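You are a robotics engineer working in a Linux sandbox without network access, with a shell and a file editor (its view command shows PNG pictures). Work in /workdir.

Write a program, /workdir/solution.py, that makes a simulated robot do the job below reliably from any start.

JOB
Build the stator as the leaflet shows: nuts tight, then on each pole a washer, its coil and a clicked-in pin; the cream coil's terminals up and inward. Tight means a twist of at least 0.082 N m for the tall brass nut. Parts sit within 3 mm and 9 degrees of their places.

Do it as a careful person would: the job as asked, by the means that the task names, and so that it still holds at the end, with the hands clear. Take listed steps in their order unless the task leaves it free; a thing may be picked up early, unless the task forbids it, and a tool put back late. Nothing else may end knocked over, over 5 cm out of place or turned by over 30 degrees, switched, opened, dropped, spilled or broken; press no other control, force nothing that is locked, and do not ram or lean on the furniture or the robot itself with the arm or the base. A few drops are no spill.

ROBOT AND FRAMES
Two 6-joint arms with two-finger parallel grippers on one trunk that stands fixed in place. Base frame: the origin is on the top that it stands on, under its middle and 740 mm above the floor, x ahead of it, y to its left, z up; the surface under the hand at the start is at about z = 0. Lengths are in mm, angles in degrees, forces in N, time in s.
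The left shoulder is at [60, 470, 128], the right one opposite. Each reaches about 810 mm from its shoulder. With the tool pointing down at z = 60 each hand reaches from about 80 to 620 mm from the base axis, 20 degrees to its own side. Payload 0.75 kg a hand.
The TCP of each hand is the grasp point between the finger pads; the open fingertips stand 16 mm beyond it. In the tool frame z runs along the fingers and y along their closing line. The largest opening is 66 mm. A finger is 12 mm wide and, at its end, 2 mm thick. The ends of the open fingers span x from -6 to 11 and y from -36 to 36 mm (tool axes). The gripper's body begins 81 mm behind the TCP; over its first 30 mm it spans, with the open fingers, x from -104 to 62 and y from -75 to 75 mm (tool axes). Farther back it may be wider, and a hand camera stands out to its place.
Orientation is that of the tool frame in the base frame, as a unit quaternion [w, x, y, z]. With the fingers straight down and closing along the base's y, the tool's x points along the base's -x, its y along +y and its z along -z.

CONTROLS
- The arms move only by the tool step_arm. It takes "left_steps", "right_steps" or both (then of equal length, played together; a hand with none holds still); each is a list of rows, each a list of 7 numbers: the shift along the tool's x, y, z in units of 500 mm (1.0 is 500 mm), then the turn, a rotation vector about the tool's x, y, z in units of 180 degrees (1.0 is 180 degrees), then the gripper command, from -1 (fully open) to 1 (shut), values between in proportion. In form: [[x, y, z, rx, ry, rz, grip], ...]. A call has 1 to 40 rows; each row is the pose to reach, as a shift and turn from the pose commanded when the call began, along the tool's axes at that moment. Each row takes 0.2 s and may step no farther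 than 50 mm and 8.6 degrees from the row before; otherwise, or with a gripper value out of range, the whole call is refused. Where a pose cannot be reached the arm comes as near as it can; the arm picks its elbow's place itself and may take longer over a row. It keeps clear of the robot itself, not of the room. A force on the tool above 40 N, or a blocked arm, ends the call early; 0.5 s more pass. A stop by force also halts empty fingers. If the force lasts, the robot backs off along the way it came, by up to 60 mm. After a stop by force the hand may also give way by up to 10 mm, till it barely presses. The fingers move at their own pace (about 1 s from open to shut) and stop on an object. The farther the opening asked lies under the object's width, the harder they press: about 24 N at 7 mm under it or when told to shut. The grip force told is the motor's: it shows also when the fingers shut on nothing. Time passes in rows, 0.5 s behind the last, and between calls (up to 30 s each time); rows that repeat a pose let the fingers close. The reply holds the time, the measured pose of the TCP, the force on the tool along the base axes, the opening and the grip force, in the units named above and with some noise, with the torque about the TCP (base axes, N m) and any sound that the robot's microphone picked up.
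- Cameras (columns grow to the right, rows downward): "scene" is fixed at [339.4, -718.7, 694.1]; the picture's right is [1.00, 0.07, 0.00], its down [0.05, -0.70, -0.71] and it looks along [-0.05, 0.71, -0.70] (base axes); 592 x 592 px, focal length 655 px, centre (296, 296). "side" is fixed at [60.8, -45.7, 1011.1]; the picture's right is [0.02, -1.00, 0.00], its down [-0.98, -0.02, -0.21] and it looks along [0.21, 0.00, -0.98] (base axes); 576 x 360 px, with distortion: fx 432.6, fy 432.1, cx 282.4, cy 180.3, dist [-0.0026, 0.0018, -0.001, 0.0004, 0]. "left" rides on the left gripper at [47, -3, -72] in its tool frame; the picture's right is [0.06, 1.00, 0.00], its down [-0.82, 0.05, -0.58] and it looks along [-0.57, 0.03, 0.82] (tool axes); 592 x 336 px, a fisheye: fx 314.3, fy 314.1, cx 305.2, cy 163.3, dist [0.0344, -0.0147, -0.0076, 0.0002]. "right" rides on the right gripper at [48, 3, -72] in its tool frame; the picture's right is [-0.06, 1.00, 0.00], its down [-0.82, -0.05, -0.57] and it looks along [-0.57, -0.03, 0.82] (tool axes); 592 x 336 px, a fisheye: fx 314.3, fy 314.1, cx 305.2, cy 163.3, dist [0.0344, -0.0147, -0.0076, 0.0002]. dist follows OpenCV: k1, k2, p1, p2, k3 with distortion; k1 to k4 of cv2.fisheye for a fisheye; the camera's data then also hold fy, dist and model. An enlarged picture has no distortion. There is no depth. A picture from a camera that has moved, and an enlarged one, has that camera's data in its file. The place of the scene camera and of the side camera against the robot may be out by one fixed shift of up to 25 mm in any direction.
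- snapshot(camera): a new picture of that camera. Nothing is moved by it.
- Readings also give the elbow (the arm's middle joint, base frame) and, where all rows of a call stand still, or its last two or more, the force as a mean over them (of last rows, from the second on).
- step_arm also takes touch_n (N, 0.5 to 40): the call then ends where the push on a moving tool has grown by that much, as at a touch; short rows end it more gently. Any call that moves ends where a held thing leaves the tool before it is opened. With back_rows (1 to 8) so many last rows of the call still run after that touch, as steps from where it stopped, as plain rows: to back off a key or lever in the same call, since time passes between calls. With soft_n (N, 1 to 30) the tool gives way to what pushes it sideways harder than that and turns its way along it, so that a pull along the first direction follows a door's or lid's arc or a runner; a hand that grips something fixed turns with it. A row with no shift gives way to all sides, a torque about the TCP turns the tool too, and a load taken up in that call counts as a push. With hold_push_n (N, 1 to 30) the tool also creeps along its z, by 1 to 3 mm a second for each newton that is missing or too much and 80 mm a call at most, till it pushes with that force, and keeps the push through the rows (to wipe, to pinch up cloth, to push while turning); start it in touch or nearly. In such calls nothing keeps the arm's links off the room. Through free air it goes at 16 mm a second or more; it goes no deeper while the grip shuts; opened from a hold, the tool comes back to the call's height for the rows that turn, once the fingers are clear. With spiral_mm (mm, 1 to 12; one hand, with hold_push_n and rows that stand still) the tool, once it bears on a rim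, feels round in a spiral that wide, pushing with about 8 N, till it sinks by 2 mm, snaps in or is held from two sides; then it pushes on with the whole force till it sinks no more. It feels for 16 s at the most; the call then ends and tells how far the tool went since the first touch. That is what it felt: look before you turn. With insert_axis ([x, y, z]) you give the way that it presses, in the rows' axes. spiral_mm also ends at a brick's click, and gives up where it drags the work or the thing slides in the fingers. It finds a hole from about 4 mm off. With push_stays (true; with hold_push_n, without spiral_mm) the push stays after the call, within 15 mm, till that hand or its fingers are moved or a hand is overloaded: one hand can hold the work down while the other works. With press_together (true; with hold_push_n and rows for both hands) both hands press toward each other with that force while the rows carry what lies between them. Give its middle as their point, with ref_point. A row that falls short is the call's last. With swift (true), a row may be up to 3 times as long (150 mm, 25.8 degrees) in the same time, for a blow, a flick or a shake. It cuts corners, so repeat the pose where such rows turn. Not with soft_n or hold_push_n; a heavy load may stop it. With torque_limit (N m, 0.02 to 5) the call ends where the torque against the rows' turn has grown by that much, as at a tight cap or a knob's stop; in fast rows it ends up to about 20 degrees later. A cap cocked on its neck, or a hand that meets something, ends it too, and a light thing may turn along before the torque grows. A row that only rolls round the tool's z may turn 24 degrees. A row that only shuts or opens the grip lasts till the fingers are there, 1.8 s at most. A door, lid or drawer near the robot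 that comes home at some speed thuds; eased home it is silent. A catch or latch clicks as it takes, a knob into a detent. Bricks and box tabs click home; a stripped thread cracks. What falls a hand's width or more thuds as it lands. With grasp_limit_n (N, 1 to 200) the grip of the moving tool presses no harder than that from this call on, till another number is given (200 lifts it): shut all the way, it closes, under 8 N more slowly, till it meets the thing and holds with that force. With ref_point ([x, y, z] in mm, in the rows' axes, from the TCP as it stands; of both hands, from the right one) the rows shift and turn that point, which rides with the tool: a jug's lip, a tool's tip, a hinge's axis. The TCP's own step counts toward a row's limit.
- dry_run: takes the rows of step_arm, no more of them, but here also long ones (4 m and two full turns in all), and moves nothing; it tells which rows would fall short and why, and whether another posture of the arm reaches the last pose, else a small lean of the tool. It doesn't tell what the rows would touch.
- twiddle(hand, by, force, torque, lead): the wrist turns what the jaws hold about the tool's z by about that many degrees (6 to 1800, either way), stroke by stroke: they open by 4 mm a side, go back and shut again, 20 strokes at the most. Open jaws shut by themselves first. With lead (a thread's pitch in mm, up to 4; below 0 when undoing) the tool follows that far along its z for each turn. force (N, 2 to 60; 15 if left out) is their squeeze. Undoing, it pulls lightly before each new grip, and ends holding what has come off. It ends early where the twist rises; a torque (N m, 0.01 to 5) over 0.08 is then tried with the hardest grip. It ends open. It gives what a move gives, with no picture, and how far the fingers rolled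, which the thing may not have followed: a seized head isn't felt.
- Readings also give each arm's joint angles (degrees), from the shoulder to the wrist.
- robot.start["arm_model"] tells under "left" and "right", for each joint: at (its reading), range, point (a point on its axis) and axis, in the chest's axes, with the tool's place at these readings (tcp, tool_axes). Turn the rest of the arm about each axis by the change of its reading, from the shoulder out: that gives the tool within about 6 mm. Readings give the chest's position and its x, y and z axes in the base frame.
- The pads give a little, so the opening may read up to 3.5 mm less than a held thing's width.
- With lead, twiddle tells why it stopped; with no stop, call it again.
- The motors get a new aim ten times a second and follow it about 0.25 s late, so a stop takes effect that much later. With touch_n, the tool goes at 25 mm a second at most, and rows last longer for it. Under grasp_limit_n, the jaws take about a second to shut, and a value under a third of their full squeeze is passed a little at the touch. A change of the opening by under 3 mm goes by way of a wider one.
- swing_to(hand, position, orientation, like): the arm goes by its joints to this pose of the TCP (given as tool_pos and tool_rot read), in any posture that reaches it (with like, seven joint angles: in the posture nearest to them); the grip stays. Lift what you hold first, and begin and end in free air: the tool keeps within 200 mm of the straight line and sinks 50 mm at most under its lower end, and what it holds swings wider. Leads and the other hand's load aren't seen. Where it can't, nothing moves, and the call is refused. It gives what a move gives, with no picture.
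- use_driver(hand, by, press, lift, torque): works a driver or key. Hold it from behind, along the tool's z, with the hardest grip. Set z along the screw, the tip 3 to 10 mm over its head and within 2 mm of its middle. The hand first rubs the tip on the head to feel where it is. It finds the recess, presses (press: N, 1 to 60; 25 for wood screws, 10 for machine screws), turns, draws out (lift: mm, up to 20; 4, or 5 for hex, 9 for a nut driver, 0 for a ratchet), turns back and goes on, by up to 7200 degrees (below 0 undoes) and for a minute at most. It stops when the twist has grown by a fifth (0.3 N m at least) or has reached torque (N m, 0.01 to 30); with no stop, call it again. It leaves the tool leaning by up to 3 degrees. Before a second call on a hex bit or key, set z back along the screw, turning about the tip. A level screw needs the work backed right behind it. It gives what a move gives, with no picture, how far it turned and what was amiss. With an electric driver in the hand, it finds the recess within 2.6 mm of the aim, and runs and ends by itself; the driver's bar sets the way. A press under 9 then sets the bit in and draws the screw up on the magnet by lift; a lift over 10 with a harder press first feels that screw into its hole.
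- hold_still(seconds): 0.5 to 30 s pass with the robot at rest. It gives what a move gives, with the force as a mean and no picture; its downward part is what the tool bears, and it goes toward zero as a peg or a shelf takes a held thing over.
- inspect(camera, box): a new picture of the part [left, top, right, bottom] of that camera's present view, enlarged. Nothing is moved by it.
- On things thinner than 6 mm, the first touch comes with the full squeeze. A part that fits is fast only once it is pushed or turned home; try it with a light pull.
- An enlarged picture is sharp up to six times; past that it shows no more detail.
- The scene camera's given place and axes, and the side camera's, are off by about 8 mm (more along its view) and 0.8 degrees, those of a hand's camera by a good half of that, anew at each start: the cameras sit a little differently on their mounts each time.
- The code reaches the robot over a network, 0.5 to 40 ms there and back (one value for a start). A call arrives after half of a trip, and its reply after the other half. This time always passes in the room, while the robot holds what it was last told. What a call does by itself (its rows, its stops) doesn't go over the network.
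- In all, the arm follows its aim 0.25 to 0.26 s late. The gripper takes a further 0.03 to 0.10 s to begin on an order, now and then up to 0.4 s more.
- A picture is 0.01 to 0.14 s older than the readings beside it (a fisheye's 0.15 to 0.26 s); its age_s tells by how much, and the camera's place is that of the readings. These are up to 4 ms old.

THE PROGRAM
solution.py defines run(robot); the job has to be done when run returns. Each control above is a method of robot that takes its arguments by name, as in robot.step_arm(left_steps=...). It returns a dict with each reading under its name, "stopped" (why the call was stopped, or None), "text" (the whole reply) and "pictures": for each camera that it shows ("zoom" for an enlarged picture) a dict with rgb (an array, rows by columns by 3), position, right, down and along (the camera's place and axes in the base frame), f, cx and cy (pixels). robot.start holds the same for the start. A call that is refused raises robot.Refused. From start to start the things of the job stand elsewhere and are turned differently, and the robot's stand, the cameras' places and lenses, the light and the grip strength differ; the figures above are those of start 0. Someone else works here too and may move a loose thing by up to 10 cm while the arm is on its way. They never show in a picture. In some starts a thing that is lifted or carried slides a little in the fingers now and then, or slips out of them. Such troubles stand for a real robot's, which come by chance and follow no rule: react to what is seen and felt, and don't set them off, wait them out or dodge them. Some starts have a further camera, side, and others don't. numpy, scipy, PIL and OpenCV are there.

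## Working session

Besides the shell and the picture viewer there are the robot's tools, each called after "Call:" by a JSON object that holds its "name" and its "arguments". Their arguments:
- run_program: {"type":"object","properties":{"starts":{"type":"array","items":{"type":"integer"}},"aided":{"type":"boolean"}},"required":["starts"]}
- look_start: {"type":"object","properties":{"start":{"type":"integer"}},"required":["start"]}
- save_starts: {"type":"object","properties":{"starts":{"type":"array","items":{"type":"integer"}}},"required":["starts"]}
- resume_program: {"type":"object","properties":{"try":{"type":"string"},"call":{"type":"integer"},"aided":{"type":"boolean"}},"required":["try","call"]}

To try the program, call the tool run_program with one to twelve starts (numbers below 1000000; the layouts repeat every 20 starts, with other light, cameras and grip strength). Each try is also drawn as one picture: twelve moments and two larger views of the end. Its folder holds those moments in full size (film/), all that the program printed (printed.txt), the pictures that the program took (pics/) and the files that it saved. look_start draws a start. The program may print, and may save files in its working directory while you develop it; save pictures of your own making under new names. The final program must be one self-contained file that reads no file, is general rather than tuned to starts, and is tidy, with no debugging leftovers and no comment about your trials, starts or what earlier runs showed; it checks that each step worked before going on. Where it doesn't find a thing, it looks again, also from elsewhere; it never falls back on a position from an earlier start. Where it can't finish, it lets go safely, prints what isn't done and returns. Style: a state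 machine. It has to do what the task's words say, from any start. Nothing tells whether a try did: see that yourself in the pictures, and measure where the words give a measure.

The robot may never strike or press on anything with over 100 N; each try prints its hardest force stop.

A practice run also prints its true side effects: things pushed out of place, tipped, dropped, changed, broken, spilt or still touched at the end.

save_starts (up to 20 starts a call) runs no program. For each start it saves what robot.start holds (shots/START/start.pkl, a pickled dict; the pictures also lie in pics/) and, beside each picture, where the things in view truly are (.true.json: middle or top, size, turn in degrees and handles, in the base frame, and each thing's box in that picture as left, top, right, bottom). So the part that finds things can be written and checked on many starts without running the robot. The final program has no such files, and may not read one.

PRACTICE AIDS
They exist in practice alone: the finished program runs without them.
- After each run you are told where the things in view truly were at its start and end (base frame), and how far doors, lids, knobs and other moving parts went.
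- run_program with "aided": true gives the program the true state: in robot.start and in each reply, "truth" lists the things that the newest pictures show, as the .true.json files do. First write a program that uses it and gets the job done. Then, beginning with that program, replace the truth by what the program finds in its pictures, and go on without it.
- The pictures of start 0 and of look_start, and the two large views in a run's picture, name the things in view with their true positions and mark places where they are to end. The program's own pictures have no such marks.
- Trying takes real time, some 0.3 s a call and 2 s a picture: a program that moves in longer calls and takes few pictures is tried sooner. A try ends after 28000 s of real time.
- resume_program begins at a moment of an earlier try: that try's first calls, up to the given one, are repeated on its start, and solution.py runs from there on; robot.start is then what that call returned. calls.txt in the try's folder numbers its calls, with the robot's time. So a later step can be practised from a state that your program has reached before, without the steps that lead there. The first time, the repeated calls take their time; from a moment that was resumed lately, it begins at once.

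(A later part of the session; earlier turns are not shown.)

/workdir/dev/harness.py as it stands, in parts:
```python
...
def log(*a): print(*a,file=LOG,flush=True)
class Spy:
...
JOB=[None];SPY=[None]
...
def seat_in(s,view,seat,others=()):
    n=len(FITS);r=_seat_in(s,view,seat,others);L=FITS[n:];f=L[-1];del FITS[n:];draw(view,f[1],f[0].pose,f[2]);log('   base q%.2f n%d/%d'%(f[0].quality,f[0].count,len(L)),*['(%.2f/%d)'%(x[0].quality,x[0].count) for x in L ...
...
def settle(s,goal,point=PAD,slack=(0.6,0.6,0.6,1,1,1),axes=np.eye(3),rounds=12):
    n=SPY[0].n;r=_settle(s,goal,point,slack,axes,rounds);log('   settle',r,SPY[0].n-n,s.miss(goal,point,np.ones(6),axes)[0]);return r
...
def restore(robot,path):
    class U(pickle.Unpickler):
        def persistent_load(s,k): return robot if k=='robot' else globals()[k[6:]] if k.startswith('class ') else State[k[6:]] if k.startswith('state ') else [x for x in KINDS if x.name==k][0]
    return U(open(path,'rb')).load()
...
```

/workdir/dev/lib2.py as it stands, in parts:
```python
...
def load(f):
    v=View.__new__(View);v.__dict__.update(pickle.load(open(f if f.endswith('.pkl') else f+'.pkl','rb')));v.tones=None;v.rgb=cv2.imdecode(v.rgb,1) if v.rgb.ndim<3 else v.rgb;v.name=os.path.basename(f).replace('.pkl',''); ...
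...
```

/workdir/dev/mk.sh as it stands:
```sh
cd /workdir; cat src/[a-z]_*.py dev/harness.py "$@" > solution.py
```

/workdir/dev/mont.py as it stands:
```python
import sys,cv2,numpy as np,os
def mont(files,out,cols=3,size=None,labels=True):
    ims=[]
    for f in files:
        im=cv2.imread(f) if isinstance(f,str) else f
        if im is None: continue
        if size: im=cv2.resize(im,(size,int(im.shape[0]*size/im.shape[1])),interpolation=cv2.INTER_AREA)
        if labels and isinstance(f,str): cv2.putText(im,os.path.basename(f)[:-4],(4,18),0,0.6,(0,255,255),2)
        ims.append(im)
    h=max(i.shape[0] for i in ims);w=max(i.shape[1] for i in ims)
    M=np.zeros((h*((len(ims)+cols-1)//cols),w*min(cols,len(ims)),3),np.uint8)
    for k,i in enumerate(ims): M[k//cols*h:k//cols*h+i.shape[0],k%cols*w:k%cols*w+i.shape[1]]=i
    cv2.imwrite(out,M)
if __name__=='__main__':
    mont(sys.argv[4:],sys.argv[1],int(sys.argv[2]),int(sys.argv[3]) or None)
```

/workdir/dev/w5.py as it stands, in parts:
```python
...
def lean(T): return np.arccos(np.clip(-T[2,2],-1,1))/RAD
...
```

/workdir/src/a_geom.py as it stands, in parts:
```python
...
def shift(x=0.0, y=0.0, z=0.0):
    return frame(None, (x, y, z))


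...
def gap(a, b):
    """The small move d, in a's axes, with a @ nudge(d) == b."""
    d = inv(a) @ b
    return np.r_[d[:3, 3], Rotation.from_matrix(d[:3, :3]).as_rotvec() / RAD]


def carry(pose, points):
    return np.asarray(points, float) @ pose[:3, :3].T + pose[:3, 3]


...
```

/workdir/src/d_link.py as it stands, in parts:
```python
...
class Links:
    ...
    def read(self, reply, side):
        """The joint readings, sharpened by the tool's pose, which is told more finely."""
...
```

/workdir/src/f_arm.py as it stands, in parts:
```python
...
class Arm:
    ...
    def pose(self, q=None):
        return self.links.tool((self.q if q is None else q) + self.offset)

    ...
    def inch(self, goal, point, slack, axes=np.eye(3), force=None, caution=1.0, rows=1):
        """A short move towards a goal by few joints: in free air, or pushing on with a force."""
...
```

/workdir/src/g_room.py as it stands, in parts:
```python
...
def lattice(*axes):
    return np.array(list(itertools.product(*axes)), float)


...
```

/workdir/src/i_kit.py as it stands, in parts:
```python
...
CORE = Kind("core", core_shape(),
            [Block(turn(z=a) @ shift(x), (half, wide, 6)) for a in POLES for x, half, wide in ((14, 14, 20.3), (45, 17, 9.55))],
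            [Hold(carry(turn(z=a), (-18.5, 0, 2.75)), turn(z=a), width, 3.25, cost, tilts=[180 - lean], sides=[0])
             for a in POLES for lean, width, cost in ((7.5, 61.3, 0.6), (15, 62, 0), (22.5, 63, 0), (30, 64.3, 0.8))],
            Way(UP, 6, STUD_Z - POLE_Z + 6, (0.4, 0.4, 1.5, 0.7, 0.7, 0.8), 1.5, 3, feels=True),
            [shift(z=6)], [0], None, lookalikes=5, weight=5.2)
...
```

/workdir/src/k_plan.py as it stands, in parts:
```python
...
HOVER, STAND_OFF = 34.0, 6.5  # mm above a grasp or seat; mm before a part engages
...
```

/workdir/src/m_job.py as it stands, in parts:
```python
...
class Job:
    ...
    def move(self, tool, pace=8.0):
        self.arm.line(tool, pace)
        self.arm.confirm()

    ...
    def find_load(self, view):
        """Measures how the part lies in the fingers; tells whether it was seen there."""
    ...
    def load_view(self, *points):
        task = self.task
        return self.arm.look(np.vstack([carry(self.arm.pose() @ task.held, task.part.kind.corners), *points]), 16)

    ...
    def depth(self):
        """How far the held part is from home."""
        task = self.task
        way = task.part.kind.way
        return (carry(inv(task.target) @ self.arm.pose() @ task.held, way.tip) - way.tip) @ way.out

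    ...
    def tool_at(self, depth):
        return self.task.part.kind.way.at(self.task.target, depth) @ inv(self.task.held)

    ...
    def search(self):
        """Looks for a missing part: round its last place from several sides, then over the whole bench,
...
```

```bash
cd /workdir; python3 - <<'E'
import json,glob
print(json.load(open(glob.glob('shots/0/pics/*scene*.true.json')[0]))['things'][0])
E
for r in 029 032; do for d in runs/${r}_start*; do echo -n "$d "; awk '/FETCH core/{p=1} /FETCH nut/{exit} p' $d/log.txt | grep "^   feel\|onseat\|CARRY" | awk '{if($1=="feel") printf "f%s>%s ",$2,$4; else if($1=="onseat") {gsub(/[][]/,""); printf "yaw %s ",$(NF-1)} else printf "%s/%s ",$6,$9}'; echo; done; done
```

```text
{'name': 'five-pole core', 'centre': [424.0, 154.0, 6.0], 'size': [123.0, 117.0, 12.0], 'yaw': -114.0, 'tilt': 0, 'foot_top_z': [0.0, 12.0], 'box': [363, 214, 434, 265]}
runs/029_start10 left/lean8 yaw -0.13 
runs/029_start11 left/lean15 f20.2>-0.3 yaw 0.27 
runs/029_start12 left/lean15 f20.7>20.8 left/lean15 yaw 0.72 
runs/029_start13 left/lean0 
runs/029_start14 right/lean0 f19.7>-0.8 yaw 0.99 
runs/029_start15 left/lean7 f20.2>0.3 yaw 0.55 
runs/029_start16 right/lean0 yaw -0.93 
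runs/029_start17 right/lean0 f20.3>20.7 right/lean0 yaw 0.35 
runs/029_start18 left/lean7 yaw -0.2 
runs/029_start19 left/lean22 yaw 0.34 
runs/029_start2 left/lean22 yaw 0.07 
runs/029_start5 left/lean0 f20.3>20.6 left/lean0 yaw 0.01 
runs/032_start20 right/lean30 f21.3>20.7 right/lean30 f19.9>0.9 yaw 2.28 
runs/032_start21 right/lean15 f20.2>9.7 right/lean15 yaw 0.19 
runs/032_start22 left/lean22 f20.3>18.4 left/lean22 right/lean22 f20.0>0.3 yaw -1.92 
runs/032_start23 right/lean30 f21.0>15.1 yaw 0.81 
runs/032_start24 right/lean15 yaw 0.87 
runs/032_start25 left/lean15 f20.1>10.3 yaw 1.92 
runs/032_start26 left/lean15 f20.2>19.6 left/lean15 f22.3>4.0 yaw 0.16 
runs/032_start27 right/lean30 yaw 0.01 
runs/032_start28 right/lean15 yaw 0.43 
runs/032_start29 left/lean15 yaw 0.06 
runs/032_start31 left/lean30 f20.7>14.8 left/lean30 f20.4>12.9 left/lean30 right/lean30 yaw -0.62 
runs/032_start33 left/lean15 yaw 0.27 
```

```bash
cd /workdir; cat > dev/opt.py <<'E'
def run(robot):
    robot=SPY[0]=Spy(robot)
    s=os.getcwd().split('start')[-1]
    robot.n,job,state=restore(robot,'/workdir/runs/032_start%s/c%04d_enter.ck'%(s,{'20':85,'22':67,'31':65,'26':69}[s]));JOB[0]=job
    task=job.task;arm=job.arm;kind=CORE;way=kind.way
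    def sight():
        job.move(job.tool_at(way.entry + STAND_OFF))
        view=job.load_view(carry(task.target, kind.corners));job.find_load(view)
        task.target=job.seat_in(view, task.seat, [(kind.shape, arm.pose() @ task.held)])
    rng=np.random.default_rng(0)
    P=list(rng.permutation(lattice((-1.5,-.75,0,.75,1.5),(-1.5,-.75,0,.75,1.5))))
    for k,(x,y) in enumerate(P):
        if k%4==0: sight();base=task.target
        task.target=base@shift(x,y)
        tip, axes = carry(task.held, way.tip), task.target[:3, :3]
        arm.settle(job.tool_at(way.entry + 2.5), tip, way.aim, axes, rounds=6)
        g0=gap(base,arm.pose()@task.held)
        arm.inch(job.tool_at(way.entry - 5), tip, np.maximum(way.aim, (0, 0, 0, 3, 3, 1)), axes, rows=3)
        g1=gap(base,arm.pose()@task.held)
        log('PECK',g0,g1,arm.force,'IN' if job.depth()<way.entry-2.3 else '--')
        job.move(shift(z=way.entry+4-job.depth())@arm.pose(),4)
E
sh dev/mk.sh dev/opt.py; ls runs/032_start{20,22,31,26}/*enter.ck | grep "c00[5-9]"
```

```text
runs/032_start20/c0085_enter.ck
runs/032_start20/c0097_enter.ck
runs/032_start22/c0067_enter.ck
runs/032_start26/c0069_enter.ck
runs/032_start26/c0089_enter.ck
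runs/032_start31/c0065_enter.ck
runs/032_start31/c0084_enter.ck
```

Call:
{"name": "resume_program", "arguments": {"try": "032_start22", "call": 67, "aided": true}}

```text
start 22: the program ran to its end; ended at 399 s after 166 calls; force stops 0; side effects: mg core is still touched; picture: runs/033_start22/film.png
truly, at the start (base frame, mm): five-pole core middle [379.0, 125.0, 6.0], turned -96.0 degrees; red pole washer middle [230.0, -245.0, 19.0], turned -104.0 degrees; cream source coil middle [400.0, -99.0, 18.0], turned -7.0 degrees; red pole washer middle [222.0, -276.0, 19.0], turned -104.0 degrees; copper lighting coil middle [382.0, 273.0, 15.0], turned 167.0 degrees; red pole washer middle [215.0, -307.0, 19.0], turned -104.0 degrees; green charging coil middle [226.0, 83.0, 15.0], turned -13.0 degrees; red pole washer middle [207.0, -338.0, 19.0], turned -104.0 degrees; green charging coil middle [186.0, 18.0, 15.0], turned 91.0 degrees; red pole washer middle [199.0, -370.0, 19.0], turned -104.0 degrees; copper lighting coil middle [266.0, 150.0, 15.0], turned -91.0 degrees; black pickup middle [160.0, -174.0, 14.0], turned -72.0 degrees; tall brass nut middle [435.0, -214.0, 6.0], turned 124.0 degrees; tall brass nut middle [317.0, -414.0, 6.0], turned -93.0 degrees; yellow locking pin middle [94.0, -236.0, 11.0], turned -107.0 degrees; yellow locking pin middle [193.0, -88.0, 11.0], turned -163.0 degrees
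truly, at the end (base frame, mm): five-pole core middle [296.0, -53.0, 73.0], turned -90.0 degrees; red pole washer middle [230.0, -245.0, 19.0], turned -104.0 degrees; cream source coil middle [400.0, -99.0, 18.0], turned -7.0 degrees; red pole washer middle [222.0, -276.0, 19.0], turned -104.0 degrees; copper lighting coil middle [382.0, 273.0, 15.0], turned 167.0 degrees; red pole washer middle [215.0, -307.0, 19.0], turned -104.0 degrees; green charging coil middle [226.0, 83.0, 15.0], turned -13.0 degrees; red pole washer middle [207.0, -338.0, 19.0], turned -104.0 degrees; green charging coil middle [186.0, 18.0, 15.0], turned 91.0 degrees; red pole washer middle [199.0, -370.0, 19.0], turned -104.0 degrees; copper lighting coil middle [266.0, 150.0, 15.0], turned -91.0 degrees; black pickup middle [160.0, -174.0, 14.0], turned -72.0 degrees; tall brass nut middle [435.0, -214.0, 6.0], turned 124.0 degrees; tall brass nut middle [317.0, -414.0, 6.0], turned -93.0 degrees; yellow locking pin middle [94.0, -236.0, 11.0], turned -107.0 degrees; yellow locking pin middle [193.0, -88.0, 11.0], turned -163.0 degrees
```

Call:
{"name": "resume_program", "arguments": {"try": "032_start31", "call": 65, "aided": true}}

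```text
start 31: the program ran to its end; ended at 383 s after 160 calls; force stops 0; side effects: mg core is still touched; picture: runs/034_start31/film.png
truly, at the start (base frame, mm): five-pole core middle [292.0, 253.0, 6.0], turned -67.0 degrees; red pole washer middle [175.0, -220.0, 19.0], turned -74.0 degrees; cream source coil middle [202.0, -77.0, 18.0], turned 53.0 degrees; red pole washer middle [184.0, -251.0, 19.0], turned -74.0 degrees; copper lighting coil middle [294.0, 124.0, 15.0], turned 91.0 degrees; red pole washer middle [193.0, -282.0, 19.0], turned -74.0 degrees; green charging coil middle [168.0, -146.0, 15.0], turned -97.0 degrees; red pole washer middle [201.0, -312.0, 19.0], turned -74.0 degrees; green charging coil middle [146.0, 0.0, 15.0], turned -39.0 degrees; red pole washer middle [210.0, -343.0, 19.0], turned -74.0 degrees; copper lighting coil middle [221.0, 96.0, 15.0], turned 4.0 degrees; black pickup middle [407.0, -51.0, 14.0], turned -18.0 degrees; tall brass nut middle [93.0, -63.0, 6.0], turned -50.0 degrees; tall brass nut middle [101.0, -276.0, 6.0], turned 38.0 degrees; yellow locking pin middle [541.0, -371.0, 11.0], turned -96.0 degrees; yellow locking pin middle [401.0, -356.0, 11.0], turned -67.0 degrees
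truly, at the end (base frame, mm): five-pole core middle [296.0, -53.0, 76.0], turned -90.0 degrees; red pole washer middle [175.0, -220.0, 19.0], turned -74.0 degrees; cream source coil middle [202.0, -77.0, 18.0], turned 53.0 degrees; red pole washer middle [184.0, -251.0, 19.0], turned -74.0 degrees; copper lighting coil middle [294.0, 124.0, 15.0], turned 91.0 degrees; red pole washer middle [193.0, -282.0, 19.0], turned -74.0 degrees; green charging coil middle [168.0, -146.0, 15.0], turned -97.0 degrees; red pole washer middle [201.0, -312.0, 19.0], turned -74.0 degrees; green charging coil middle [146.0, 0.0, 15.0], turned -39.0 degrees; red pole washer middle [210.0, -343.0, 19.0], turned -74.0 degrees; copper lighting coil middle [221.0, 96.0, 15.0], turned 4.0 degrees; black pickup middle [407.0, -51.0, 14.0], turned -18.0 degrees; tall brass nut middle [93.0, -63.0, 6.0], turned -50.0 degrees; tall brass nut middle [101.0, -276.0, 6.0], turned 38.0 degrees; yellow locking pin middle [541.0, -371.0, 11.0], turned -96.0 degrees; yellow locking pin middle [401.0, -356.0, 11.0], turned -67.0 degrees
```

```bash
cd /workdir; for d in 033_start22 034_start31; do echo $d; grep "PECK\|base\|load" runs/$d/log.txt | python3 -c "
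import sys,re
for l in sys.stdin:
    if 'PECK' in l:
        n=[float(x) for x in re.findall(r'-?\d+\.\d*',l)];print('%5.1f %5.1f yaw%5.1f | %5.1f %5.1f z%5.1f  r %4.1f %4.1f %4.1f Fz%5.1f'%(n[0],n[1],n[5],*n[6:12],n[14]),l.split()[-1])
    elif 'base' in l: print(re.sub(' +',' ',l.rstrip()))
"; done
```

```text
033_start22
 base q0.84 n161/1 [-0.17 0.35 0.23 0.04 -0.36 0.01]
  0.4   0.6 yaw  0.3 |   0.7   0.1 z 19.0  r  1.1  0.3 -0.0 Fz -3.0 --
 -1.6   1.5 yaw  0.0 |  -0.7   0.4 z 20.2  r -0.0  0.5  0.3 Fz -4.1 --
 -0.7  -1.4 yaw -0.1 |   0.1  -0.7 z 13.9  r  1.3  0.5 -0.2 Fz -4.1 IN
 -0.0  -0.6 yaw  0.1 |   0.3  -0.5 z 18.5  r  0.5  0.2  0.3 Fz -4.5 --
 base q0.80 n168/1 [ 0.12 -0.15 0.56 0.27 0.09 -0.15]
  1.5   1.2 yaw -0.4 |   1.5   0.6 z 20.3  r -0.6 -0.2 -0.6 Fz -3.6 --
 -1.1  -1.0 yaw -0.1 |  -0.9   0.3 z 14.5  r  0.6  0.4  0.0 Fz -5.0 IN
  1.1   0.5 yaw  0.1 |   1.5   0.6 z 20.2  r  0.3 -0.3  0.0 Fz -4.6 --
 -0.5  -0.6 yaw  0.1 |  -0.3  -0.6 z 19.4  r  0.6  0.4  0.3 Fz -2.4 --
 base q0.80 n167/1 [-0.1 0.34 0.27 0.09 -0.44 0.09]
  0.6  -0.8 yaw  0.3 |   0.3  -0.8 z 19.7  r  0.9 -0.5 -0.1 Fz -3.6 --
  0.9  -0.2 yaw  0.1 |   0.7   0.3 z 16.6  r  0.9  0.0 -0.8 Fz -3.6 IN
 -1.2   0.9 yaw -0.3 |  -0.3   0.7 z 13.8  r  0.8  0.5 -0.1 Fz -4.0 IN
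  1.3  -1.0 yaw  0.2 |   1.3  -0.7 z 20.1  r  0.4  0.1  0.2 Fz  1.0 --
 base q0.83 n168/1 [ 0.42 -0.47 0.61 0.24 -0.03 -0.29]
 -0.7   1.2 yaw -0.1 |  -0.1   0.8 z 15.5  r  0.1 -0.2 -0.0 Fz -4.7 IN
 -1.2  -2.2 yaw -0.2 |  -0.8  -2.9 z 20.1  r  0.2  0.3 -0.2 Fz -2.2 --
  1.8  -1.3 yaw  0.3 |   2.5  -3.2 z 19.9  r  0.9 -0.3 -0.2 Fz -3.7 --
  0.1   0.2 yaw -0.1 |   0.3  -0.3 z 19.8  r  0.3 -0.1  0.1 Fz -0.6 --
 base q0.83 n170/1 [ 0.71 -1.65 0.69 0.12 0.02 -0.18]
  1.7  -0.1 yaw -0.1 |   1.4   0.5 z 20.2  r  0.1  0.1 -0.1 Fz -4.3 --
 -0.3   0.7 yaw  0.0 |  -0.1  -0.1 z 20.1  r  0.7  0.7 -0.0 Fz -1.2 --
 -1.0  -0.1 yaw  0.1 |  -0.5  -0.7 z 20.2  r  0.2  0.3  0.5 Fz -2.7 --
 -1.5  -1.1 yaw  0.2 |  -0.6  -1.8 z 19.9  r  0.9  0.5  0.1 Fz -2.8 --
 base q0.83 n150/1 [ 0.66 -0.02 0.59 0.34 0.04 -0.22]
  1.1   0.4 yaw  0.2 |   0.0   0.2 z 14.0  r  0.7  0.1 -0.5 Fz -5.3 IN
  0.2   1.4 yaw -0.2 |  -0.4   1.1 z 19.8  r  0.1 -0.1 -0.5 Fz -3.1 --
 -0.7   1.6 yaw  0.1 |  -1.0   0.9 z 17.5  r  0.5  0.2  0.1 Fz -4.3 IN
 -1.9  -1.1 yaw -0.2 |  -2.1  -1.4 z 20.3  r  0.4  0.3  0.2 Fz -3.3 --
 base q0.83 n160/1 [ 0.93 -0.91 0.51 0.3 0.05 -0.4 ]
  0.9  -1.2 yaw -0.0 |   1.4  -2.4 z 20.7  r -0.7 -0.3 -0.0 Fz -3.3 --
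034_start31
 base q0.82 n110/1 [-1.17 0.15 -0.13 0.13 0.06 -0.03]
  0.9   0.3 yaw -0.3 |   0.1   0.4 z 14.8  r  0.1  0.3  0.0 Fz -4.8 IN
 -1.1   1.0 yaw  0.4 |   0.1   0.0 z 18.0  r  1.4  0.1 -0.5 Fz -4.2 IN
 -0.2  -0.5 yaw  0.1 |   0.8  -1.5 z 20.9  r  1.1  0.3 -0.3 Fz -2.1 --
 -0.2  -0.9 yaw -0.0 |   0.0  -0.8 z 19.4  r  0.2  0.6 -0.2 Fz -4.5 --
 base q0.79 n77/4 (0.83/77) (0.89/50) (0.89/50) [-0.73 -0.14 0.03 -0.05 0.15 -0.22]
  1.5   0.5 yaw -0.0 |   2.2   0.6 z 20.7  r  0.1  0.2  0.1 Fz -0.9 --
 -0.7  -0.3 yaw  0.5 |  -0.7   0.2 z 14.4  r  1.6  0.6 -0.2 Fz -4.8 IN
  3.1   1.0 yaw  0.0 |   1.9   0.0 z 20.8  r  0.0  0.5 -0.7 Fz -0.6 --
 -0.6  -0.4 yaw  0.1 |  -0.3  -0.5 z 14.8  r  0.5  0.3  0.0 Fz -5.0 IN
 base q0.77 n82/1 [-0.8 0.17 0.17 0.19 -0.04 -0.12]
  0.8  -0.2 yaw  0.2 |   0.5  -0.8 z 20.0  r  0.2  0.1  0.2 Fz -4.6 --
  1.8   0.3 yaw  0.5 |   2.2  -0.8 z 20.6  r  0.6  0.1  0.3 Fz -2.4 --
 -1.8   1.0 yaw  0.1 |  -0.3   0.3 z 15.3  r  0.6 -0.0 -0.1 Fz -4.0 IN
  1.4  -1.0 yaw  0.2 |   2.0  -0.4 z 20.5  r  0.4 -0.0  0.1 Fz -3.8 --
 base q0.85 n88/1 [-1.01 -0.61 0.22 -0.01 0.08 -0.22]
 -1.2   1.0 yaw  0.1 |  -0.3   0.9 z 13.9  r  1.2  0.8 -0.2 Fz -5.1 IN
 -1.1  -1.1 yaw  0.3 |  -1.8  -1.9 z 20.3  r  0.4 -0.1  0.1 Fz -2.0 --
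  1.7  -1.3 yaw -0.1 |   2.5  -3.0 z 20.4  r  0.5  0.2 -0.4 Fz -2.5 --
  0.4  -0.3 yaw  0.1 |   0.4  -0.3 z 19.4  r  0.6  0.0 -0.3 Fz -1.5 --
 base q0.83 n79/4 (0.84/79) (0.85/57) (0.83/57) [-0.57 0.15 -0.01 0.16 0.03 -0.17]
 -0.1  -0.5 yaw -0.3 |  -0.0   0.5 z 14.9  r  0.2 -0.1 -0.0 Fz -4.0 IN
 -0.0   0.5 yaw -0.1 |  -0.2   0.6 z 15.6  r  1.2  0.2 -0.2 Fz -4.1 IN
 -0.8   0.1 yaw -0.4 |  -0.4   0.3 z 16.8  r  0.6  0.5 -0.4 Fz -4.9 IN
 -1.1  -1.2 yaw  0.2 |  -0.0  -1.4 z 20.4  r  0.5  0.0  0.2 Fz -4.1 --
 base q0.76 n90/1 [-1.08 -0.09 -0. 0.11 0.02 -0.12]
  0.5   0.2 yaw -0.2 |   0.5  -0.6 z 20.0  r -1.0  0.3  0.2 Fz -4.7 --
 -0.4   1.0 yaw  0.2 |   0.5   0.7 z 17.8  r  1.6 -0.0 -0.2 Fz -5.1 IN
 -1.2   1.2 yaw  0.0 |  -0.1   0.8 z 17.3  r  0.7 -0.1 -0.3 Fz -4.6 IN
 -1.5  -0.6 yaw  0.2 |  -1.7  -2.1 z 20.6  r  0.2  0.3 -0.1 Fz -1.1 --
 base q0.71 n111/1 [-0.9 0.15 0.07 0.11 -0.22 0.3 ]
  0.8  -1.7 yaw  0.1 |   1.3  -1.3 z 20.6  r  1.0  0.5 -0.3 Fz -5.0 --
```

```bash
cd /workdir; cat > dev/seg.sh <<'E'
# seg.sh RUN START FROM TO
awk -v a=$3 -v b=$4 '/^#[0-9]/{n=substr($1,2)+0} n>=a && n<=b' runs/$1_start$2/log.txt | grep -v "PLAN *$\|RELEASE *$\|CHECK *$" | sed 's/  */ /g; s/ cpu[0-9]*//' | cut -c1-${5:-140}
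E
sh dev/seg.sh 032 22 748 790; echo ...; sh dev/seg.sh 032 22 870 900; echo; sh dev/seg.sh 032 28 844 880
```

```text
#748 t1196 FETCH green coil left (230,89) seat36 lean7 try1 miss0
 examine v751 q0.88 n342/1 [-0.55 -1.72 0.38 -1.38 0.54 0.96] z 14.9
 settle True 0 [-0.25 -0.32 -0.55 -0.07 0.08 -0. ]
#756 t1218 CARRY green coil left (231,90) seat36 lean8 try1 miss0
 load v758 q0.53 n284/2 [ 17.49 -0.53 -2.95 -0.24 -46.85 0.82] w 36.3
 load v760 q0.49 n239/2 [0. 0. 0. 0. 0. 0.] w 36.3
#760 t1229 ENTER 
 load v762 q0.51 n240/2 [-1.45 -0.12 1.19 -0.25 3.56 -0.05] w 36.3
 base q0.16 n77/4 (0.18/79) (0.22/79) (0.43/110) [0. 0. 0. 0. 0. 0.]
 settle True 1 [-1.43 0.63 0.1 -0.23 -2.1 0.54]
 slide_on 35.0 -> 33.6 [33.62 -1.21 -3.32 0.03 -0.43 0.63] F [11.9 -1. 1.7]
#768 t1242 CARRY green coil left (231,90) seat36 lean8 try1 miss1
#768 t1242 ENTER 
 load v770 q0.56 n291/2 [ 0.74 0.05 -0.6 0.04 -1.62 -0.11] w 36.3
 base q0.42 n53/4 (0.35/64) (0.33/47) (0.42/42) [0. 0. 0. 0. 0. 0.]
 settle True 2 [-1.05 -0.83 -0. -0.21 0.91 0.29]
 slide_on 34.7 -> 33.2 [33.16 -1.18 -3.12 -0.03 -1.02 0.59] F [ 2.3 4.6 -4.4]
#777 t1255 CARRY green coil left (231,90) seat36 lean8 try1 miss2
#777 t1255 ENTER 
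 load v779 q0.49 n252/2 [0. 0. 0. 0. 0. 0.] w 36.3
 base q0.03 n53/4 (0.29/48) (0.30/48) (0.47/45) [0. 0. 0. 0. 0. 0.]
 settle False 12 [-1.08 -0.76 0.84 0.04 -1.35 -0.64]
 slide_on 33.7 -> 33.2 [33.24 -0.07 -3.98 0.25 -0.42 0.85] F [ 6.6 0. -2.9]
...
#870 t1402 FETCH green coil right (150,-42) seat-36 lean45 try1 miss0
 examine v874 q0.68 n338/4 [-1.37 0.89 -4.06 -0.07 -0.51 -0.67] z 8.1
 settle True 2 [-0.41 -0.48 -0.11 0.13 -0.12 -0.22]
#882 t1430 CARRY green coil right (151,-38) seat-36 lean46 try1 miss0
 load v884 q0.71 n302/1 [-0.85 -0.15 -0.6 -0.83 0.29 -0.27] w 36.4
#884 t1438 ENTER 
 load v886 q0.69 n281/1 [-0.34 0.01 0.55 0.65 0.77 0.44] w 36.4
 base q0.45 n78/4 (0.52/46) (0.56/45) (0.74/42) [0. 0. 0. 0. 0. 0.]
 settle True 2 [ 0.04 -0.7 -0.16 0.45 -0.1 -0.64]
 slide_on 31.6 -> 32.0 [31.95 0.59 -1.99 0.28 -0.69 -1.07] F [ 7.7 -1.1 -1.4]
#893 t1451 CARRY green coil right (151,-38) seat-36 lean46 try1 miss1
#893 t1451 ENTER 
 load v895 q0.67 n279/1 [ 0.06 0. -0.07 0.25 0.05 0.12] w 36.4
 base q0.41 n85/4 (0.59/56) (0.54/58) (0.74/44) [0. 0. 0. 0. 0. 0.]
 settle True 1 [ 1.07 -0.09 0.26 0.28 0.65 -0.73]
 slide_on 31.7 -> 32.0 [32.02 0.62 -1.86 0.29 -1.03 -0.66] F [10. -1.6 0.5]

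#844 t1307 FETCH green coil right (485,-108) seat-36 lean8 try1 miss0
 examine v846 q0.89 n343/1 [ 0.28 0.64 -0.97 -0.02 -0.6 -0.08] z 13.7
 settle True 1 [-0.54 0.32 -0.67 0.13 0.27 0.26]
#852 t1322 CARRY green coil right (485,-108) seat-36 lean8 try1 miss0
 load v854 q0.85 n262/1 [-0.14 -0.34 0.4 -0.65 0.04 -0.36] w 36.4
#854 t1327 ENTER 
 load v856 q0.75 n264/1 [ 0.66 0.24 -1.18 0.33 -0.75 0.11] w 36.4
 base q0.80 n285/1 [ 0.57 -0.23 -0.18 -0.21 -0.36 0.28]
 settle True 3 [-0.72 0.33 0.21 -0.75 -0.62 0.53]
 slide_on 30.0 -> 29.5 [29.5 -1.44 -0.82 0.27 -0.52 -1.08] F [10.1 1.8 -2.4]
#863 t1342 CARRY green coil right (485,-108) seat-36 lean8 try1 miss1
#863 t1342 ENTER 
 load v865 q0.75 n265/1 [ 0.38 0.02 -0.68 -0.31 -0.34 -0.15] w 36.4
 base q0.79 n281/1 [ 0.51 -0.11 -0.13 -0.18 -0.31 0.3 ]
 settle True 4 [-0.31 0.3 0.45 -1.21 -0.59 0.7 ]
 slide_on 30.5 -> 29.2 [29.17 -1.41 -1.02 0.27 -0.75 -1. ] F [ 7.7 0.1 -3.9]
#873 t1357 CARRY green coil right (485,-108) seat-36 lean8 try1 miss2
#873 t1357 ENTER 
 load v875 q0.77 n265/1 [ 0.02 -0.01 -0.02 0.07 -0.07 0.06] w 36.4
 base q0.79 n271/1 [ 0.63 0.06 -0.25 -0.12 -0.35 0.34]
 settle True 3 [-0.17 0.64 0.05 -0.9 0.34 0.11]
 slide_on 30.3 -> 29.8 [29.85 -2.34 -1.3 -0.12 -0.82 -0.8 ] F [ 8. -1.4 -5.5]
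```

```bash
cd /workdir; python3 dev/mont.py /tmp/m.png 4 400 runs/032_start22/v0{751,758,762,874,886}.jpg runs/032_start28/v0{854,856,875}.jpg; sh dev/seg.sh 032 28 880 946 | grep -v "CARRY\|ENTER\|settle\|base"
```

```text
 load v884 q0.77 n265/1 [ 0. -0.01 -0.02 -0.04 -0.06 0.01] w 36.4
 slide_on 29.8 -> 29.3 [29.32 -1.4 -0.74 0.22 -0.72 -0.98] F [ 9.5 1.2 -2.9]
 load v891 q0.75 n265/1 [ 0.02 0.01 -0.02 0.02 -0.04 0.02] w 36.4
 slide_on 30.5 -> 29.1 [29.11 -2.24 -1.26 -0.02 -0.67 -0.77] F [ 9.3 -0.4 -2.6]
 load v901 q0.76 n264/1 [ 0.02 -0.03 -0.04 -0.21 0.02 -0.13] w 36.4
 slide_on 30.7 -> 30.6 [30.61 -4.11 -1.72 -0.33 -0.57 -0.87] F [ 5.8 -2.9 0.6]
 load v909 q0.72 n265/1 [ 0.04 0.01 -0.05 -0.07 0.03 -0.04] w 36.4
 slide_on 30.7 -> 30.0 [30.04 -1.74 -0.87 0.03 -0.76 -1.13] F [10.9 0.8 -3.1]
 load v917 q0.72 n265/1 [-0. -0.03 0. -0.01 -0.06 0.04] w 36.4
 slide_on 30.6 -> 30.7 [30.72 -3.91 -0.14 -0.11 -1.02 -0.92] F [ 7.8 -2.9 -1.5]
 load v925 q0.76 n264/1 [-0.03 -0.01 0.02 0.05 -0.05 0.02] w 36.4
 slide_on 30.5 -> 30.1 [30.12 -4. -0.4 -0.12 -0.81 -0.91] F [ 5.6 -4.7 -2.9]
 load v933 q0.77 n264/1 [-0.01 -0. 0.01 -0.08 0.01 -0.04] w 36.4
 slide_on 29.4 -> 15.9 [15.87 -0.95 -0.67 -0.18 -0.01 -0.41] F [ 4.6 3.4 -4.9]
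#937 t1457 PUSH 
 slide_on 15.9 -> -1.8 [-1.82 -0.5 -0.83 -0.06 0.18 -0.28] F [ 5.1 5.2 -0.7]
 onseat v946 q0.76 n252/1 True [ 0.41 0.48 0.41 -0.78 -1.2 0.51 0.39 -0.28] done
#946 t1468 FETCH green coil right (428,-291) seat36 lean0 try1 miss0
 examine v948 q0.96 n372/1 [ 0.12 0.14 -0.45 0.17 -0.15 -0.31] z 14.4
```

View /tmp/m.png

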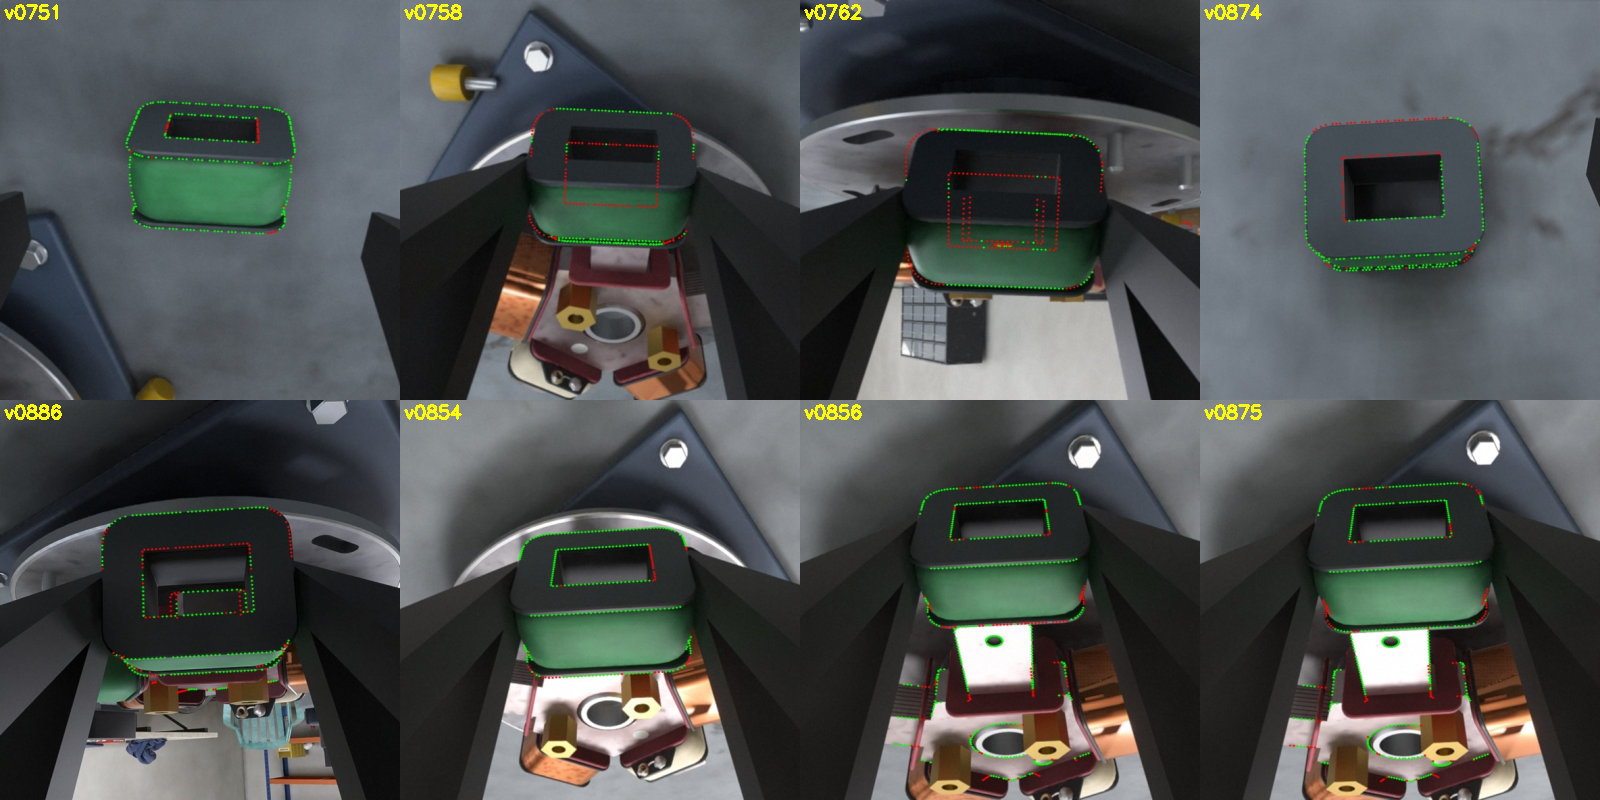

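```bash
cd /workdir; cat > dev/cs.py <<'E'
import sys,glob,re,numpy as np
np.set_printoptions(precision=1,suppress=True,linewidth=200)
num=lambda s:np.array([float(x) for x in re.findall(r'-?\d+\.\d*',s[s.index('['):s.index(']')])])
for K in sys.argv[2:]:
  for d in sorted(sum((glob.glob(f'/workdir/runs/{r}_start*') for r in sys.argv[1].split(',')),[])):
    for blk in re.split(r'\n(?=#\d+ t\d+ cpu\d+ FETCH)',open(d+'/log.txt').read()):
        if f'FETCH {K}' not in blk.split('\n')[0] or 'ENTER' not in blk: continue
        L=blk.split('\n');loads=[l for l in L if l.startswith('   load')][:2];sl=[l for l in L if 'slide_on' in l]
        ex=[l for l in L if 'examine' in l][0]
        print(d[-11:].replace('_start','/'),L[0].split()[0],re.search(r'(left|right).*seat(\S+) lean(\d+)',L[0]).groups(),'z',ex.split()[-1],*[l.split()[2]+str(num(l)[[0,2,4]]) for l in loads],num(sl[-1])[1:3],'m%d'%(blk.count('ENTER')-1))
E
python3 dev/cs.py 029,032 green | sed "s/[(',)]//g; s/  */ /g"
```

```text
029/10 #795 left 36 5 z 15.2 q0.87[-1.1 -0.1 -0.1] q0.84[ 0.1 -0.1 -0.1] [-0.6 -0.1] m0
029/10 #832 right -36 8 z 14.2 q0.87[-0.2 -0. -0.3] q0.84[ 0.1 -0.3 -0.2] [-0.8 -0.2] m0
029/11 #722 right -36 8 z 14.7 q0.82[-0.2 0.2 0.2] q0.84[ 0.1 -0.1 -0.1] [ 0.3 -0.8] m0
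029/11 #751 left 36 5 z 13.3 q0.90[ 0.3 -0.2 0.2] q0.82[ 0.2 -0.2 -0. ] [1. 0.] m0
029/12 #850 left 36 7 z 14.9 q0.88[0.1 0.1 0.1] q0.88[ 0.1 -0.1 -0.1] [ 0.5 -0.1] m0
029/12 #880 right -36 23 z 13.5 q0.85[-0.6 0.2 0.1] q0.71[-0.1 0.2 0.1] [-0.7 -0.3] m1
029/14 #825 right -36 7 z 14.6 q0.86[ 0.1 -0.1 0. ] q0.77[ 0.1 -0.1 -0. ] [-1.1 -0.8] m0
029/14 #875 right 36 0 z 15.1 q0.89[ 0.4 -0.3 0.2] q0.70[ 0. -0.1 0. ] [-0.1 -0.4] m1
029/15 #713 left 36 7 z 14.7 q0.89[0.5 0. 0.2] q0.88[ 0. -0.1 -0.2] [-0.3 -0.1] m0
029/15 #740 right -36 7 z 15.4 q0.80[-0.4 0.4 0.1] q0.83[ 0.1 -0.3 -0.2] [-0.5 -0. ] m0
029/16 #680 right -36 6 z 14.5 q0.87[ 0.2 0.1 -0.1] q0.88[ 0.1 -0.3 -0.1] [-0.5 -1. ] m0
029/16 #712 right 36 1 z 13.8 q0.95[0.5 0.2 0.1] q0.75[ 0.1 -0.1 -0.1] [-0.6 -1.1] m0
029/17 #784 right 36 7 z 13.9 q0.97[-0.1 0.1 0.3] q0.70[ 0.2 -0.4 -0.5] [ 0.4 -1.8] m0
029/17 #832 right -36 8 z 12.5 q0.86[0.2 0.6 0.2] q0.86[ 0.1 -0.1 -0.1] [-0.6 -1.1] m0
029/18 #705 left 36 7 z 15.5 q0.88[ 0. 0. -0.1] q0.88[-0.1 0.1 -0.1] [-0.3 -0.3] m1
029/18 #746 right -36 8 z 14.8 q0.88[ 0.3 -0.2 -0.2] q0.86[ 0. 0. -0.] [-0.2 0.3] m0
029/19 #721 right -36 8 z 13.4 q0.86[-0.8 0.2 -0.1] q0.76[ 0.6 -1.2 -0.6] [ 0.2 -0.3] m0
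029/19 #776 right 36 8 z 13.3 q0.87[ 0.2 -0.2 0.1] q0.76[ 0.1 -0.2 -0.9] [-0.1 -1. ] m0
/029/2 #753 right -36 7 z 13.9 q0.84[ 0.4 -0.4 0. ] q0.86[ 0.1 -0.1 0. ] [-0.1 -0.7] m0
/029/2 #779 left 36 8 z 14.4 q0.88[ 0.3 -0. -0.2] q0.78[ 0.1 -0.2 -0.1] [-0. -0.3] m0
/029/5 #746 left 36 6 z 16.1 q0.86[ 0.2 -0.6 -0.2] q0.86[ 0.1 -0.1 0. ] [-0.3 -1.1] m0
/029/5 #773 left -36 8 z 15.1 q0.99[-0.2 0.1 0.1] q0.88[ 0.1 -0.1 -0.2] [-0. -0.7] m0
032/21 #951 right -36 8 z 14.0 q0.78[ 0.4 -0.2 -0. ] q0.83[ 0.8 -1.4 -0.8] [-0.2 -2.4] m0
032/21 #997 right 36 8 z 14.2 q0.95[-0.2 -0.4 0.1] q0.73[ 0.2 -0.4 -0.4] [ 0.2 -0.9] m0
032/22 #748 left 36 7 z 14.9 q0.53[ 17.5 -3. -46.9] q0.49[0. 0. 0.] [ 1.3 -3.1] m6
032/22 #843 left 36 7 z 14.2 q0.84[0.1 0.2 0.2] q0.83[ 0.1 -0.2 -0.2] [ 1. -0.3] m0
032/22 #870 right -36 45 z 8.1 q0.71[-0.8 -0.6 0.3] q0.69[-0.3 0.6 0.8] [-0.5 -1.7] m5
032/23 #684 right 36 5 z 14.5 q0.96[-0.7 0. 0.1] q0.70[ 0.2 -0.3 -0.1] [ 0.2 -0.9] m0
032/23 #717 right -36 23 z 14.1 q0.83[-0. -1.1 0.1] q0.68[ 0. -0.1 -0. ] [ 0.2 -0.9] m0
032/24 #836 right 36 3 z 14.0 q0.96[-0.7 0.1 0.2] q0.84[ 0.3 -0.5 -0.5] [-0.6 -0.3] m0
032/24 #864 right -36 23 z 14.0 q0.86[-0.5 -0.7 0.2] q0.80[ 0. -0. -0.] [ 0.1 -0.9] m0
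032/25 #978 left 36 6 z 14.8 q0.86[0.4 0. 0.5] q0.86[ 0.1 -0.1 -0. ] [-0.8 -1.9] m0
032/25 #1012 left -36 7 z 15.2 q0.88[ 0.6 -0.1 0.3] q0.77[ 0.1 -0.1 -0.1] [ 1.1 -0.8] m0
032/26 #792 left 36 7 z 14.3 q0.87[0.1 0.3 0.1] q0.84[ 0. -0. -0.1] [-0.2 0.2] m0
032/26 #817 left -36 13 z 14.1 q0.92[0. 0.1 0.1] q0.66[ 0.1 -0.1 -0. ] [ 0.1 -1.2] m0
032/27 #735 right -36 7 z 12.8 q0.86[-0.7 0.2 -0.1] q0.75[ 0.7 -1.2 -0.6] [-0.5 -0.9] m0
032/27 #764 right 36 0 z 14.2 q0.91[ 0.3 -1.1 1.2] q0.84[ 0.1 -0.3 -0. ] [ 0.4 -1.2] m0
032/28 #844 right -36 8 z 13.7 q0.85[-0.1 0.4 0. ] q0.75[ 0.7 -1.2 -0.8] [-0.5 -0.8] m9
032/28 #946 right 36 0 z 14.4 q0.95[ 0.2 -0.2 0. ] q0.70[ 0.1 -0.2 -0.1] [ 0.3 -1. ] m0
032/29 #863 left 36 7 z 14.6 q0.90[ 0.6 -0.6 -0.2] q0.86[-0. 0.1 0.1] [-0. -0.8] m0
032/29 #897 left -36 7 z 14.4 q0.90[0.1 0.3 0. ] q0.75[ 0. -0.1 -0. ] [-0.7 -0.8] m0
032/31 #826 right -36 7 z 15.0 q0.77[ 0.8 -1.6 -2.7] q0.88[ 0.1 -0.1 -0.1] [-0.6 -0.4] m0
032/31 #856 left 36 4 z 14.4 q0.89[-0.1 -0.4 0.2] q0.88[ 0.1 -0.1 -0.1] [ 0.3 -2.1] m0
032/33 #737 left 36 7 z 15.9 q0.91[-0. -0.7 -0.1] q0.86[-0. 0.1 -0.3] [-0.1 -0.4] m0
032/33 #766 left -36 12 z 15.3 q0.73[ 0.8 -0.1 0. ] q0.71[-0.2 0.1 0.6] [-0.2 -1.4] m0
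```

```bash
cd /workdir; cat src/c_view.py | sed -n 60,229p
```

```text
        if level not in self.slopes:
            r, g, b = np.sqrt(self.rgb.astype(np.float32) + 8).transpose(2, 0, 1)
            image = cv2.merge([(r + g + b) / 3, r - g, (r + g) / 2 - b])
            for _ in range(level):
                image = cv2.pyrDown(image)
            image = cv2.GaussianBlur(image, (0, 0), 0.6 if level else 1.0)
            self.slopes[level] = [cv2.Sobel(image, cv2.CV_32F, 1 - k, k, scale=0.125) for k in (0, 1)]
        return self.slopes[level]

    def edge_maps(self, level):
        """For each direction: how much each pixel looks like an edge that gets lighter that way,
        and after those, how much like an edge across that direction of any kind."""
        if level not in self.maps:
            gx, gy = self.slope(level)
            xx, xy, yy = (gx * gx).sum(2), (gx * gy).sum(2), (gy * gy).sum(2)
            power = xx + yy
            around = cv2.GaussianBlur(power, (0, 0), 2.5)
            strength = power / (power + around + 0.08 ** 2)
            angle = 0.5 * np.arctan2(2 * xy, xx - yy)
            maps = np.full((BINS + BINS // 2, *np.add(angle.shape, 2)), 0.1, np.float32)
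            inner = maps[:, 1:-1, 1:-1]
            for k in range(BINS // 2):
                way = np.float32(2 * np.pi * k / BINS)
                plain = strength * np.cos(angle - way) ** 12
                lighter = gx[..., 0] * np.cos(way) + gy[..., 0] * np.sin(way) > 0
                for row, weight in ((k, 1.3 * lighter), (k + BINS // 2, 1.3 * ~lighter), (k + BINS, 1)):
                    inner[row] = cv2.GaussianBlur(np.float32(plain * weight), (0, 0), 0.8)
            inner[:, ~self.free[::2 ** level, ::2 ** level]] = 0.1
            self.maps[level] = maps
        return self.maps[level]


class Outline:
    """The samples of a shape that a view shows at a pose, with their places in the picture."""

    def __init__(self, view, shape, pose, blockers=(), most=700):
        rows = shape.seen_from(inv(pose)[:3, 3])
        points = carry(pose, rows[:, :3])
        keep = (points[:, 2] > 20) & view.shows(view.project(points))
        self.share = keep.sum() / max(len(keep), 1)
        rows, points = rows[keep], points[keep]
        for other, place in blockers:
            keep = ~other.hides(inv(place)[:3, 3], carry(inv(place), points))
            rows, points = rows[keep], points[keep]
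        length = norm(np.cross(rows[:, 3:6] @ pose[:3, :3].T, unit(points)))
        rows = rows[length > 0.25]
        if len(rows) > most:
            rows = rows[np.linspace(0, len(rows) - 1, most).astype(int)]
        self.view, self.rows, self.tone = view, rows, rows[:, 13]
        self.move(pose)

    def move(self, pose):
        """Pixels, normals (towards the lighter side, if known) and their change with a small move."""
        view, rows, rot = self.view, self.rows, pose[:3, :3]
        points = carry(pose, rows[:, :3])
        self.pixels = view.project(points)
        lens = np.stack([view.project(points + 0.01 * e) - self.pixels for e in np.eye(3)], -1) @ rot / 0.01
        along = unit(np.einsum("nij,nj->ni", lens, rows[:, 3:6]))
        self.normals = np.c_[-along[:, 1], along[:, 0]] * np.where(self.tone < 0, -1, 1)[:, None]
        self.change = np.concatenate([lens, np.cross(rows[:, None, :3], lens) * RAD], -1)

    def score(self, level, offsets):
        """Mean edge evidence for each set of pixel offsets (sets x samples x 2)."""
        maps = self.view.edge_maps(level)
        bins = np.round(np.arctan2(self.normals[:, 1], self.normals[:, 0]) * BINS / (2 * np.pi)).astype(int)
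        bins = np.where(self.tone != 0, bins % BINS, BINS + bins % (BINS // 2))
        cells = ((self.pixels.astype(np.float32) + offsets) * np.float32(0.5 ** level) + np.float32(1.5))
        cells = cells.astype(np.int32)
        _, rows, columns = maps.shape
        index = (bins * rows + np.clip(cells[..., 1], 0, rows - 1)) * columns + np.clip(cells[..., 0], 0, columns - 1)
        return maps.ravel()[index].mean(-1)

    def nearest_edges(self, reach):
        """Distance along each normal to the likeliest edge nearby, and how clear that edge is."""
        steps = np.arange(-reach - 1, reach + 1.1, 0.5)
        along = np.c_[self.normals[:, 1], -self.normals[:, 0]]
        gx, gy = self.view.slope(0)
        sx = sy = 0
        for side in (-1.5, 0, 1.5):
            at = ((self.pixels + side * along)[:, None] + steps[:, None] * self.normals[:, None]).astype(np.float32)
            sx = sx + cv2.remap(gx, at, None, cv2.INTER_LINEAR) / 3
            sy = sy + cv2.remap(gy, at, None, cv2.INTER_LINEAR) / 3
        nx, ny = self.normals.T[:, :, None, None]
        across, skew = sx * nx + sy * ny, norm(sx * ny - sy * nx)
        height = norm(across)
        middle = height[:, 1:-1]
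        clear = np.maximum(middle - 1.5 * skew[:, 1:-1], 0)
        clear *= (middle >= height[:, :-2]) & (middle > height[:, 2:])
        clear *= (self.tone == 0)[:, None] | (across[:, 1:-1, 0] > 0)
        clear = clear ** 2 / (clear ** 2 + 0.07 ** 2 + (0.3 * height.max(1, keepdims=True)) ** 2)
        best = (clear / (1 + (2 * steps[1:-1] / reach) ** 2)).argmax(1)
        rows = np.arange(len(best))
        a, b, c = (height[rows, best + k] for k in range(3))
        peak = np.clip(0.25 * (a - c) / np.minimum(a - 2 * b + c, -1e-9), -0.25, 0.25)
        return steps[best + 1] + peak, clear[rows, best]


class Fit:
    """A shape's pose; how many of its edge samples, and what share of them, lie in the picture;
    and quality: the share of those at which an edge was found."""

    def __init__(self, pose, quality=0.0, count=0, share=0.0, info=None):
        self.pose, self.quality, self.count, self.share = pose, quality, count, share
        self.info = np.zeros((6, 6)) if info is None else info


def search(view, shape, pose, cov, blockers=(), tries=500):
    """Random search, from coarse to fine, for the pose within cov that lies best on edges."""
    rng = np.random.default_rng(0)
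    root = np.linalg.cholesky(cov + 1e-8 * np.eye(6))
    mean, width = np.zeros(6), np.eye(6)
    line = Outline(view, shape, pose, blockers, most=220)
    if len(line.rows) < 12:
        return pose
    extent = norm(np.ptp(line.pixels, axis=0))
    for _ in range(14):
        line.move(pose @ nudge(root @ mean))
        steps = rng.standard_normal((tries, 6)) @ width.T
        steps[0] = 0
        offsets = (steps @ (line.change @ root).reshape(-1, 6).T).astype(np.float32).reshape(tries, -1, 2)
        wander = np.sqrt((offsets[:40] ** 2).mean())
        level = int(np.clip(np.log2(min(wander / 2, extent / 35)), 0, 3))
        score = line.score(level, offsets) - 0.002 * ((mean + steps) ** 2).sum(1)
        best = steps[np.argsort(-score)[:tries // 25]]
        weight = np.linspace(2, 0, len(best)) ** 2
        centre = weight @ best / weight.sum()
        mean = mean + centre
        width = np.linalg.cholesky(0.75 * np.cov((best - centre).T) + 0.2 * width @ width.T + 1e-9 * np.eye(6))
        if wander < 1.0:
            break
    return pose @ nudge(root @ mean)


def refine(view, shape, pose, cov, blockers=(), prior=None):
    """Robust least squares on the distances to nearby edges, held towards the prior pose by cov."""
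    prior = pose if prior is None else prior
    stiff = np.linalg.inv(cov + 1e-8 * np.eye(6))
    for k, reach in enumerate((5, 4, 3, 2, 2, 2)):
        if k in (0, 3):
            line = Outline(view, shape, pose, blockers)
        if len(line.rows) < 12:
            return Fit(pose)
        line.move(pose)
        miss, clear = line.nearest_edges(reach)
        slope = np.einsum("ni,nij->nj", line.normals, line.change)
        step = np.zeros(6)
        for _ in range(3):
            weight = clear / (1 + ((miss - slope @ step) / (0.4 * reach)) ** 2) ** 2
            info = slope.T * weight @ slope * 0.5
            step = np.linalg.solve(info + stiff, 0.5 * slope.T @ (weight * miss) + stiff @ gap(pose, prior))
        pose = pose @ nudge(step)
    found = np.minimum(2.5 * clear, 1) * (np.abs(miss - slope @ step) < 1.2)
    return Fit(pose, float(found.mean()), len(found), line.share, info)


def slide(view, shape, pose, reach, blockers=()):
    """The best level shift of a pose within reach (mm), by trying all; also its score."""
    line = Outline(view, shape, pose, blockers, most=200)
    if len(line.rows) < 12:
        return pose, 0.0
    ways = view.pose[:2, :3]
    scale = view.f[0] / norm(carry(pose, line.rows[:, :3].mean(0)))
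    level = int(np.clip(np.log2(min(reach * scale / 8, norm(np.ptp(line.pixels, axis=0)) / 35)), 0, 3))
    steps = np.linspace(-reach, reach, 2 * min(int(reach * scale / 2 ** level) + 1, 22) + 1)
    moves = np.stack(np.meshgrid(steps, steps), -1).reshape(-1, 2) @ ways
    change = line.change[..., :3].reshape(-1, 3).astype(np.float32)
    score = line.score(level, ((moves @ pose[:3, :3]).astype(np.float32) @ change.T).reshape(len(moves), -1, 2))
    return shift(*moves[score.argmax()]) @ pose, float(score.max()) * min(1.0, 0.3 + line.share)
```

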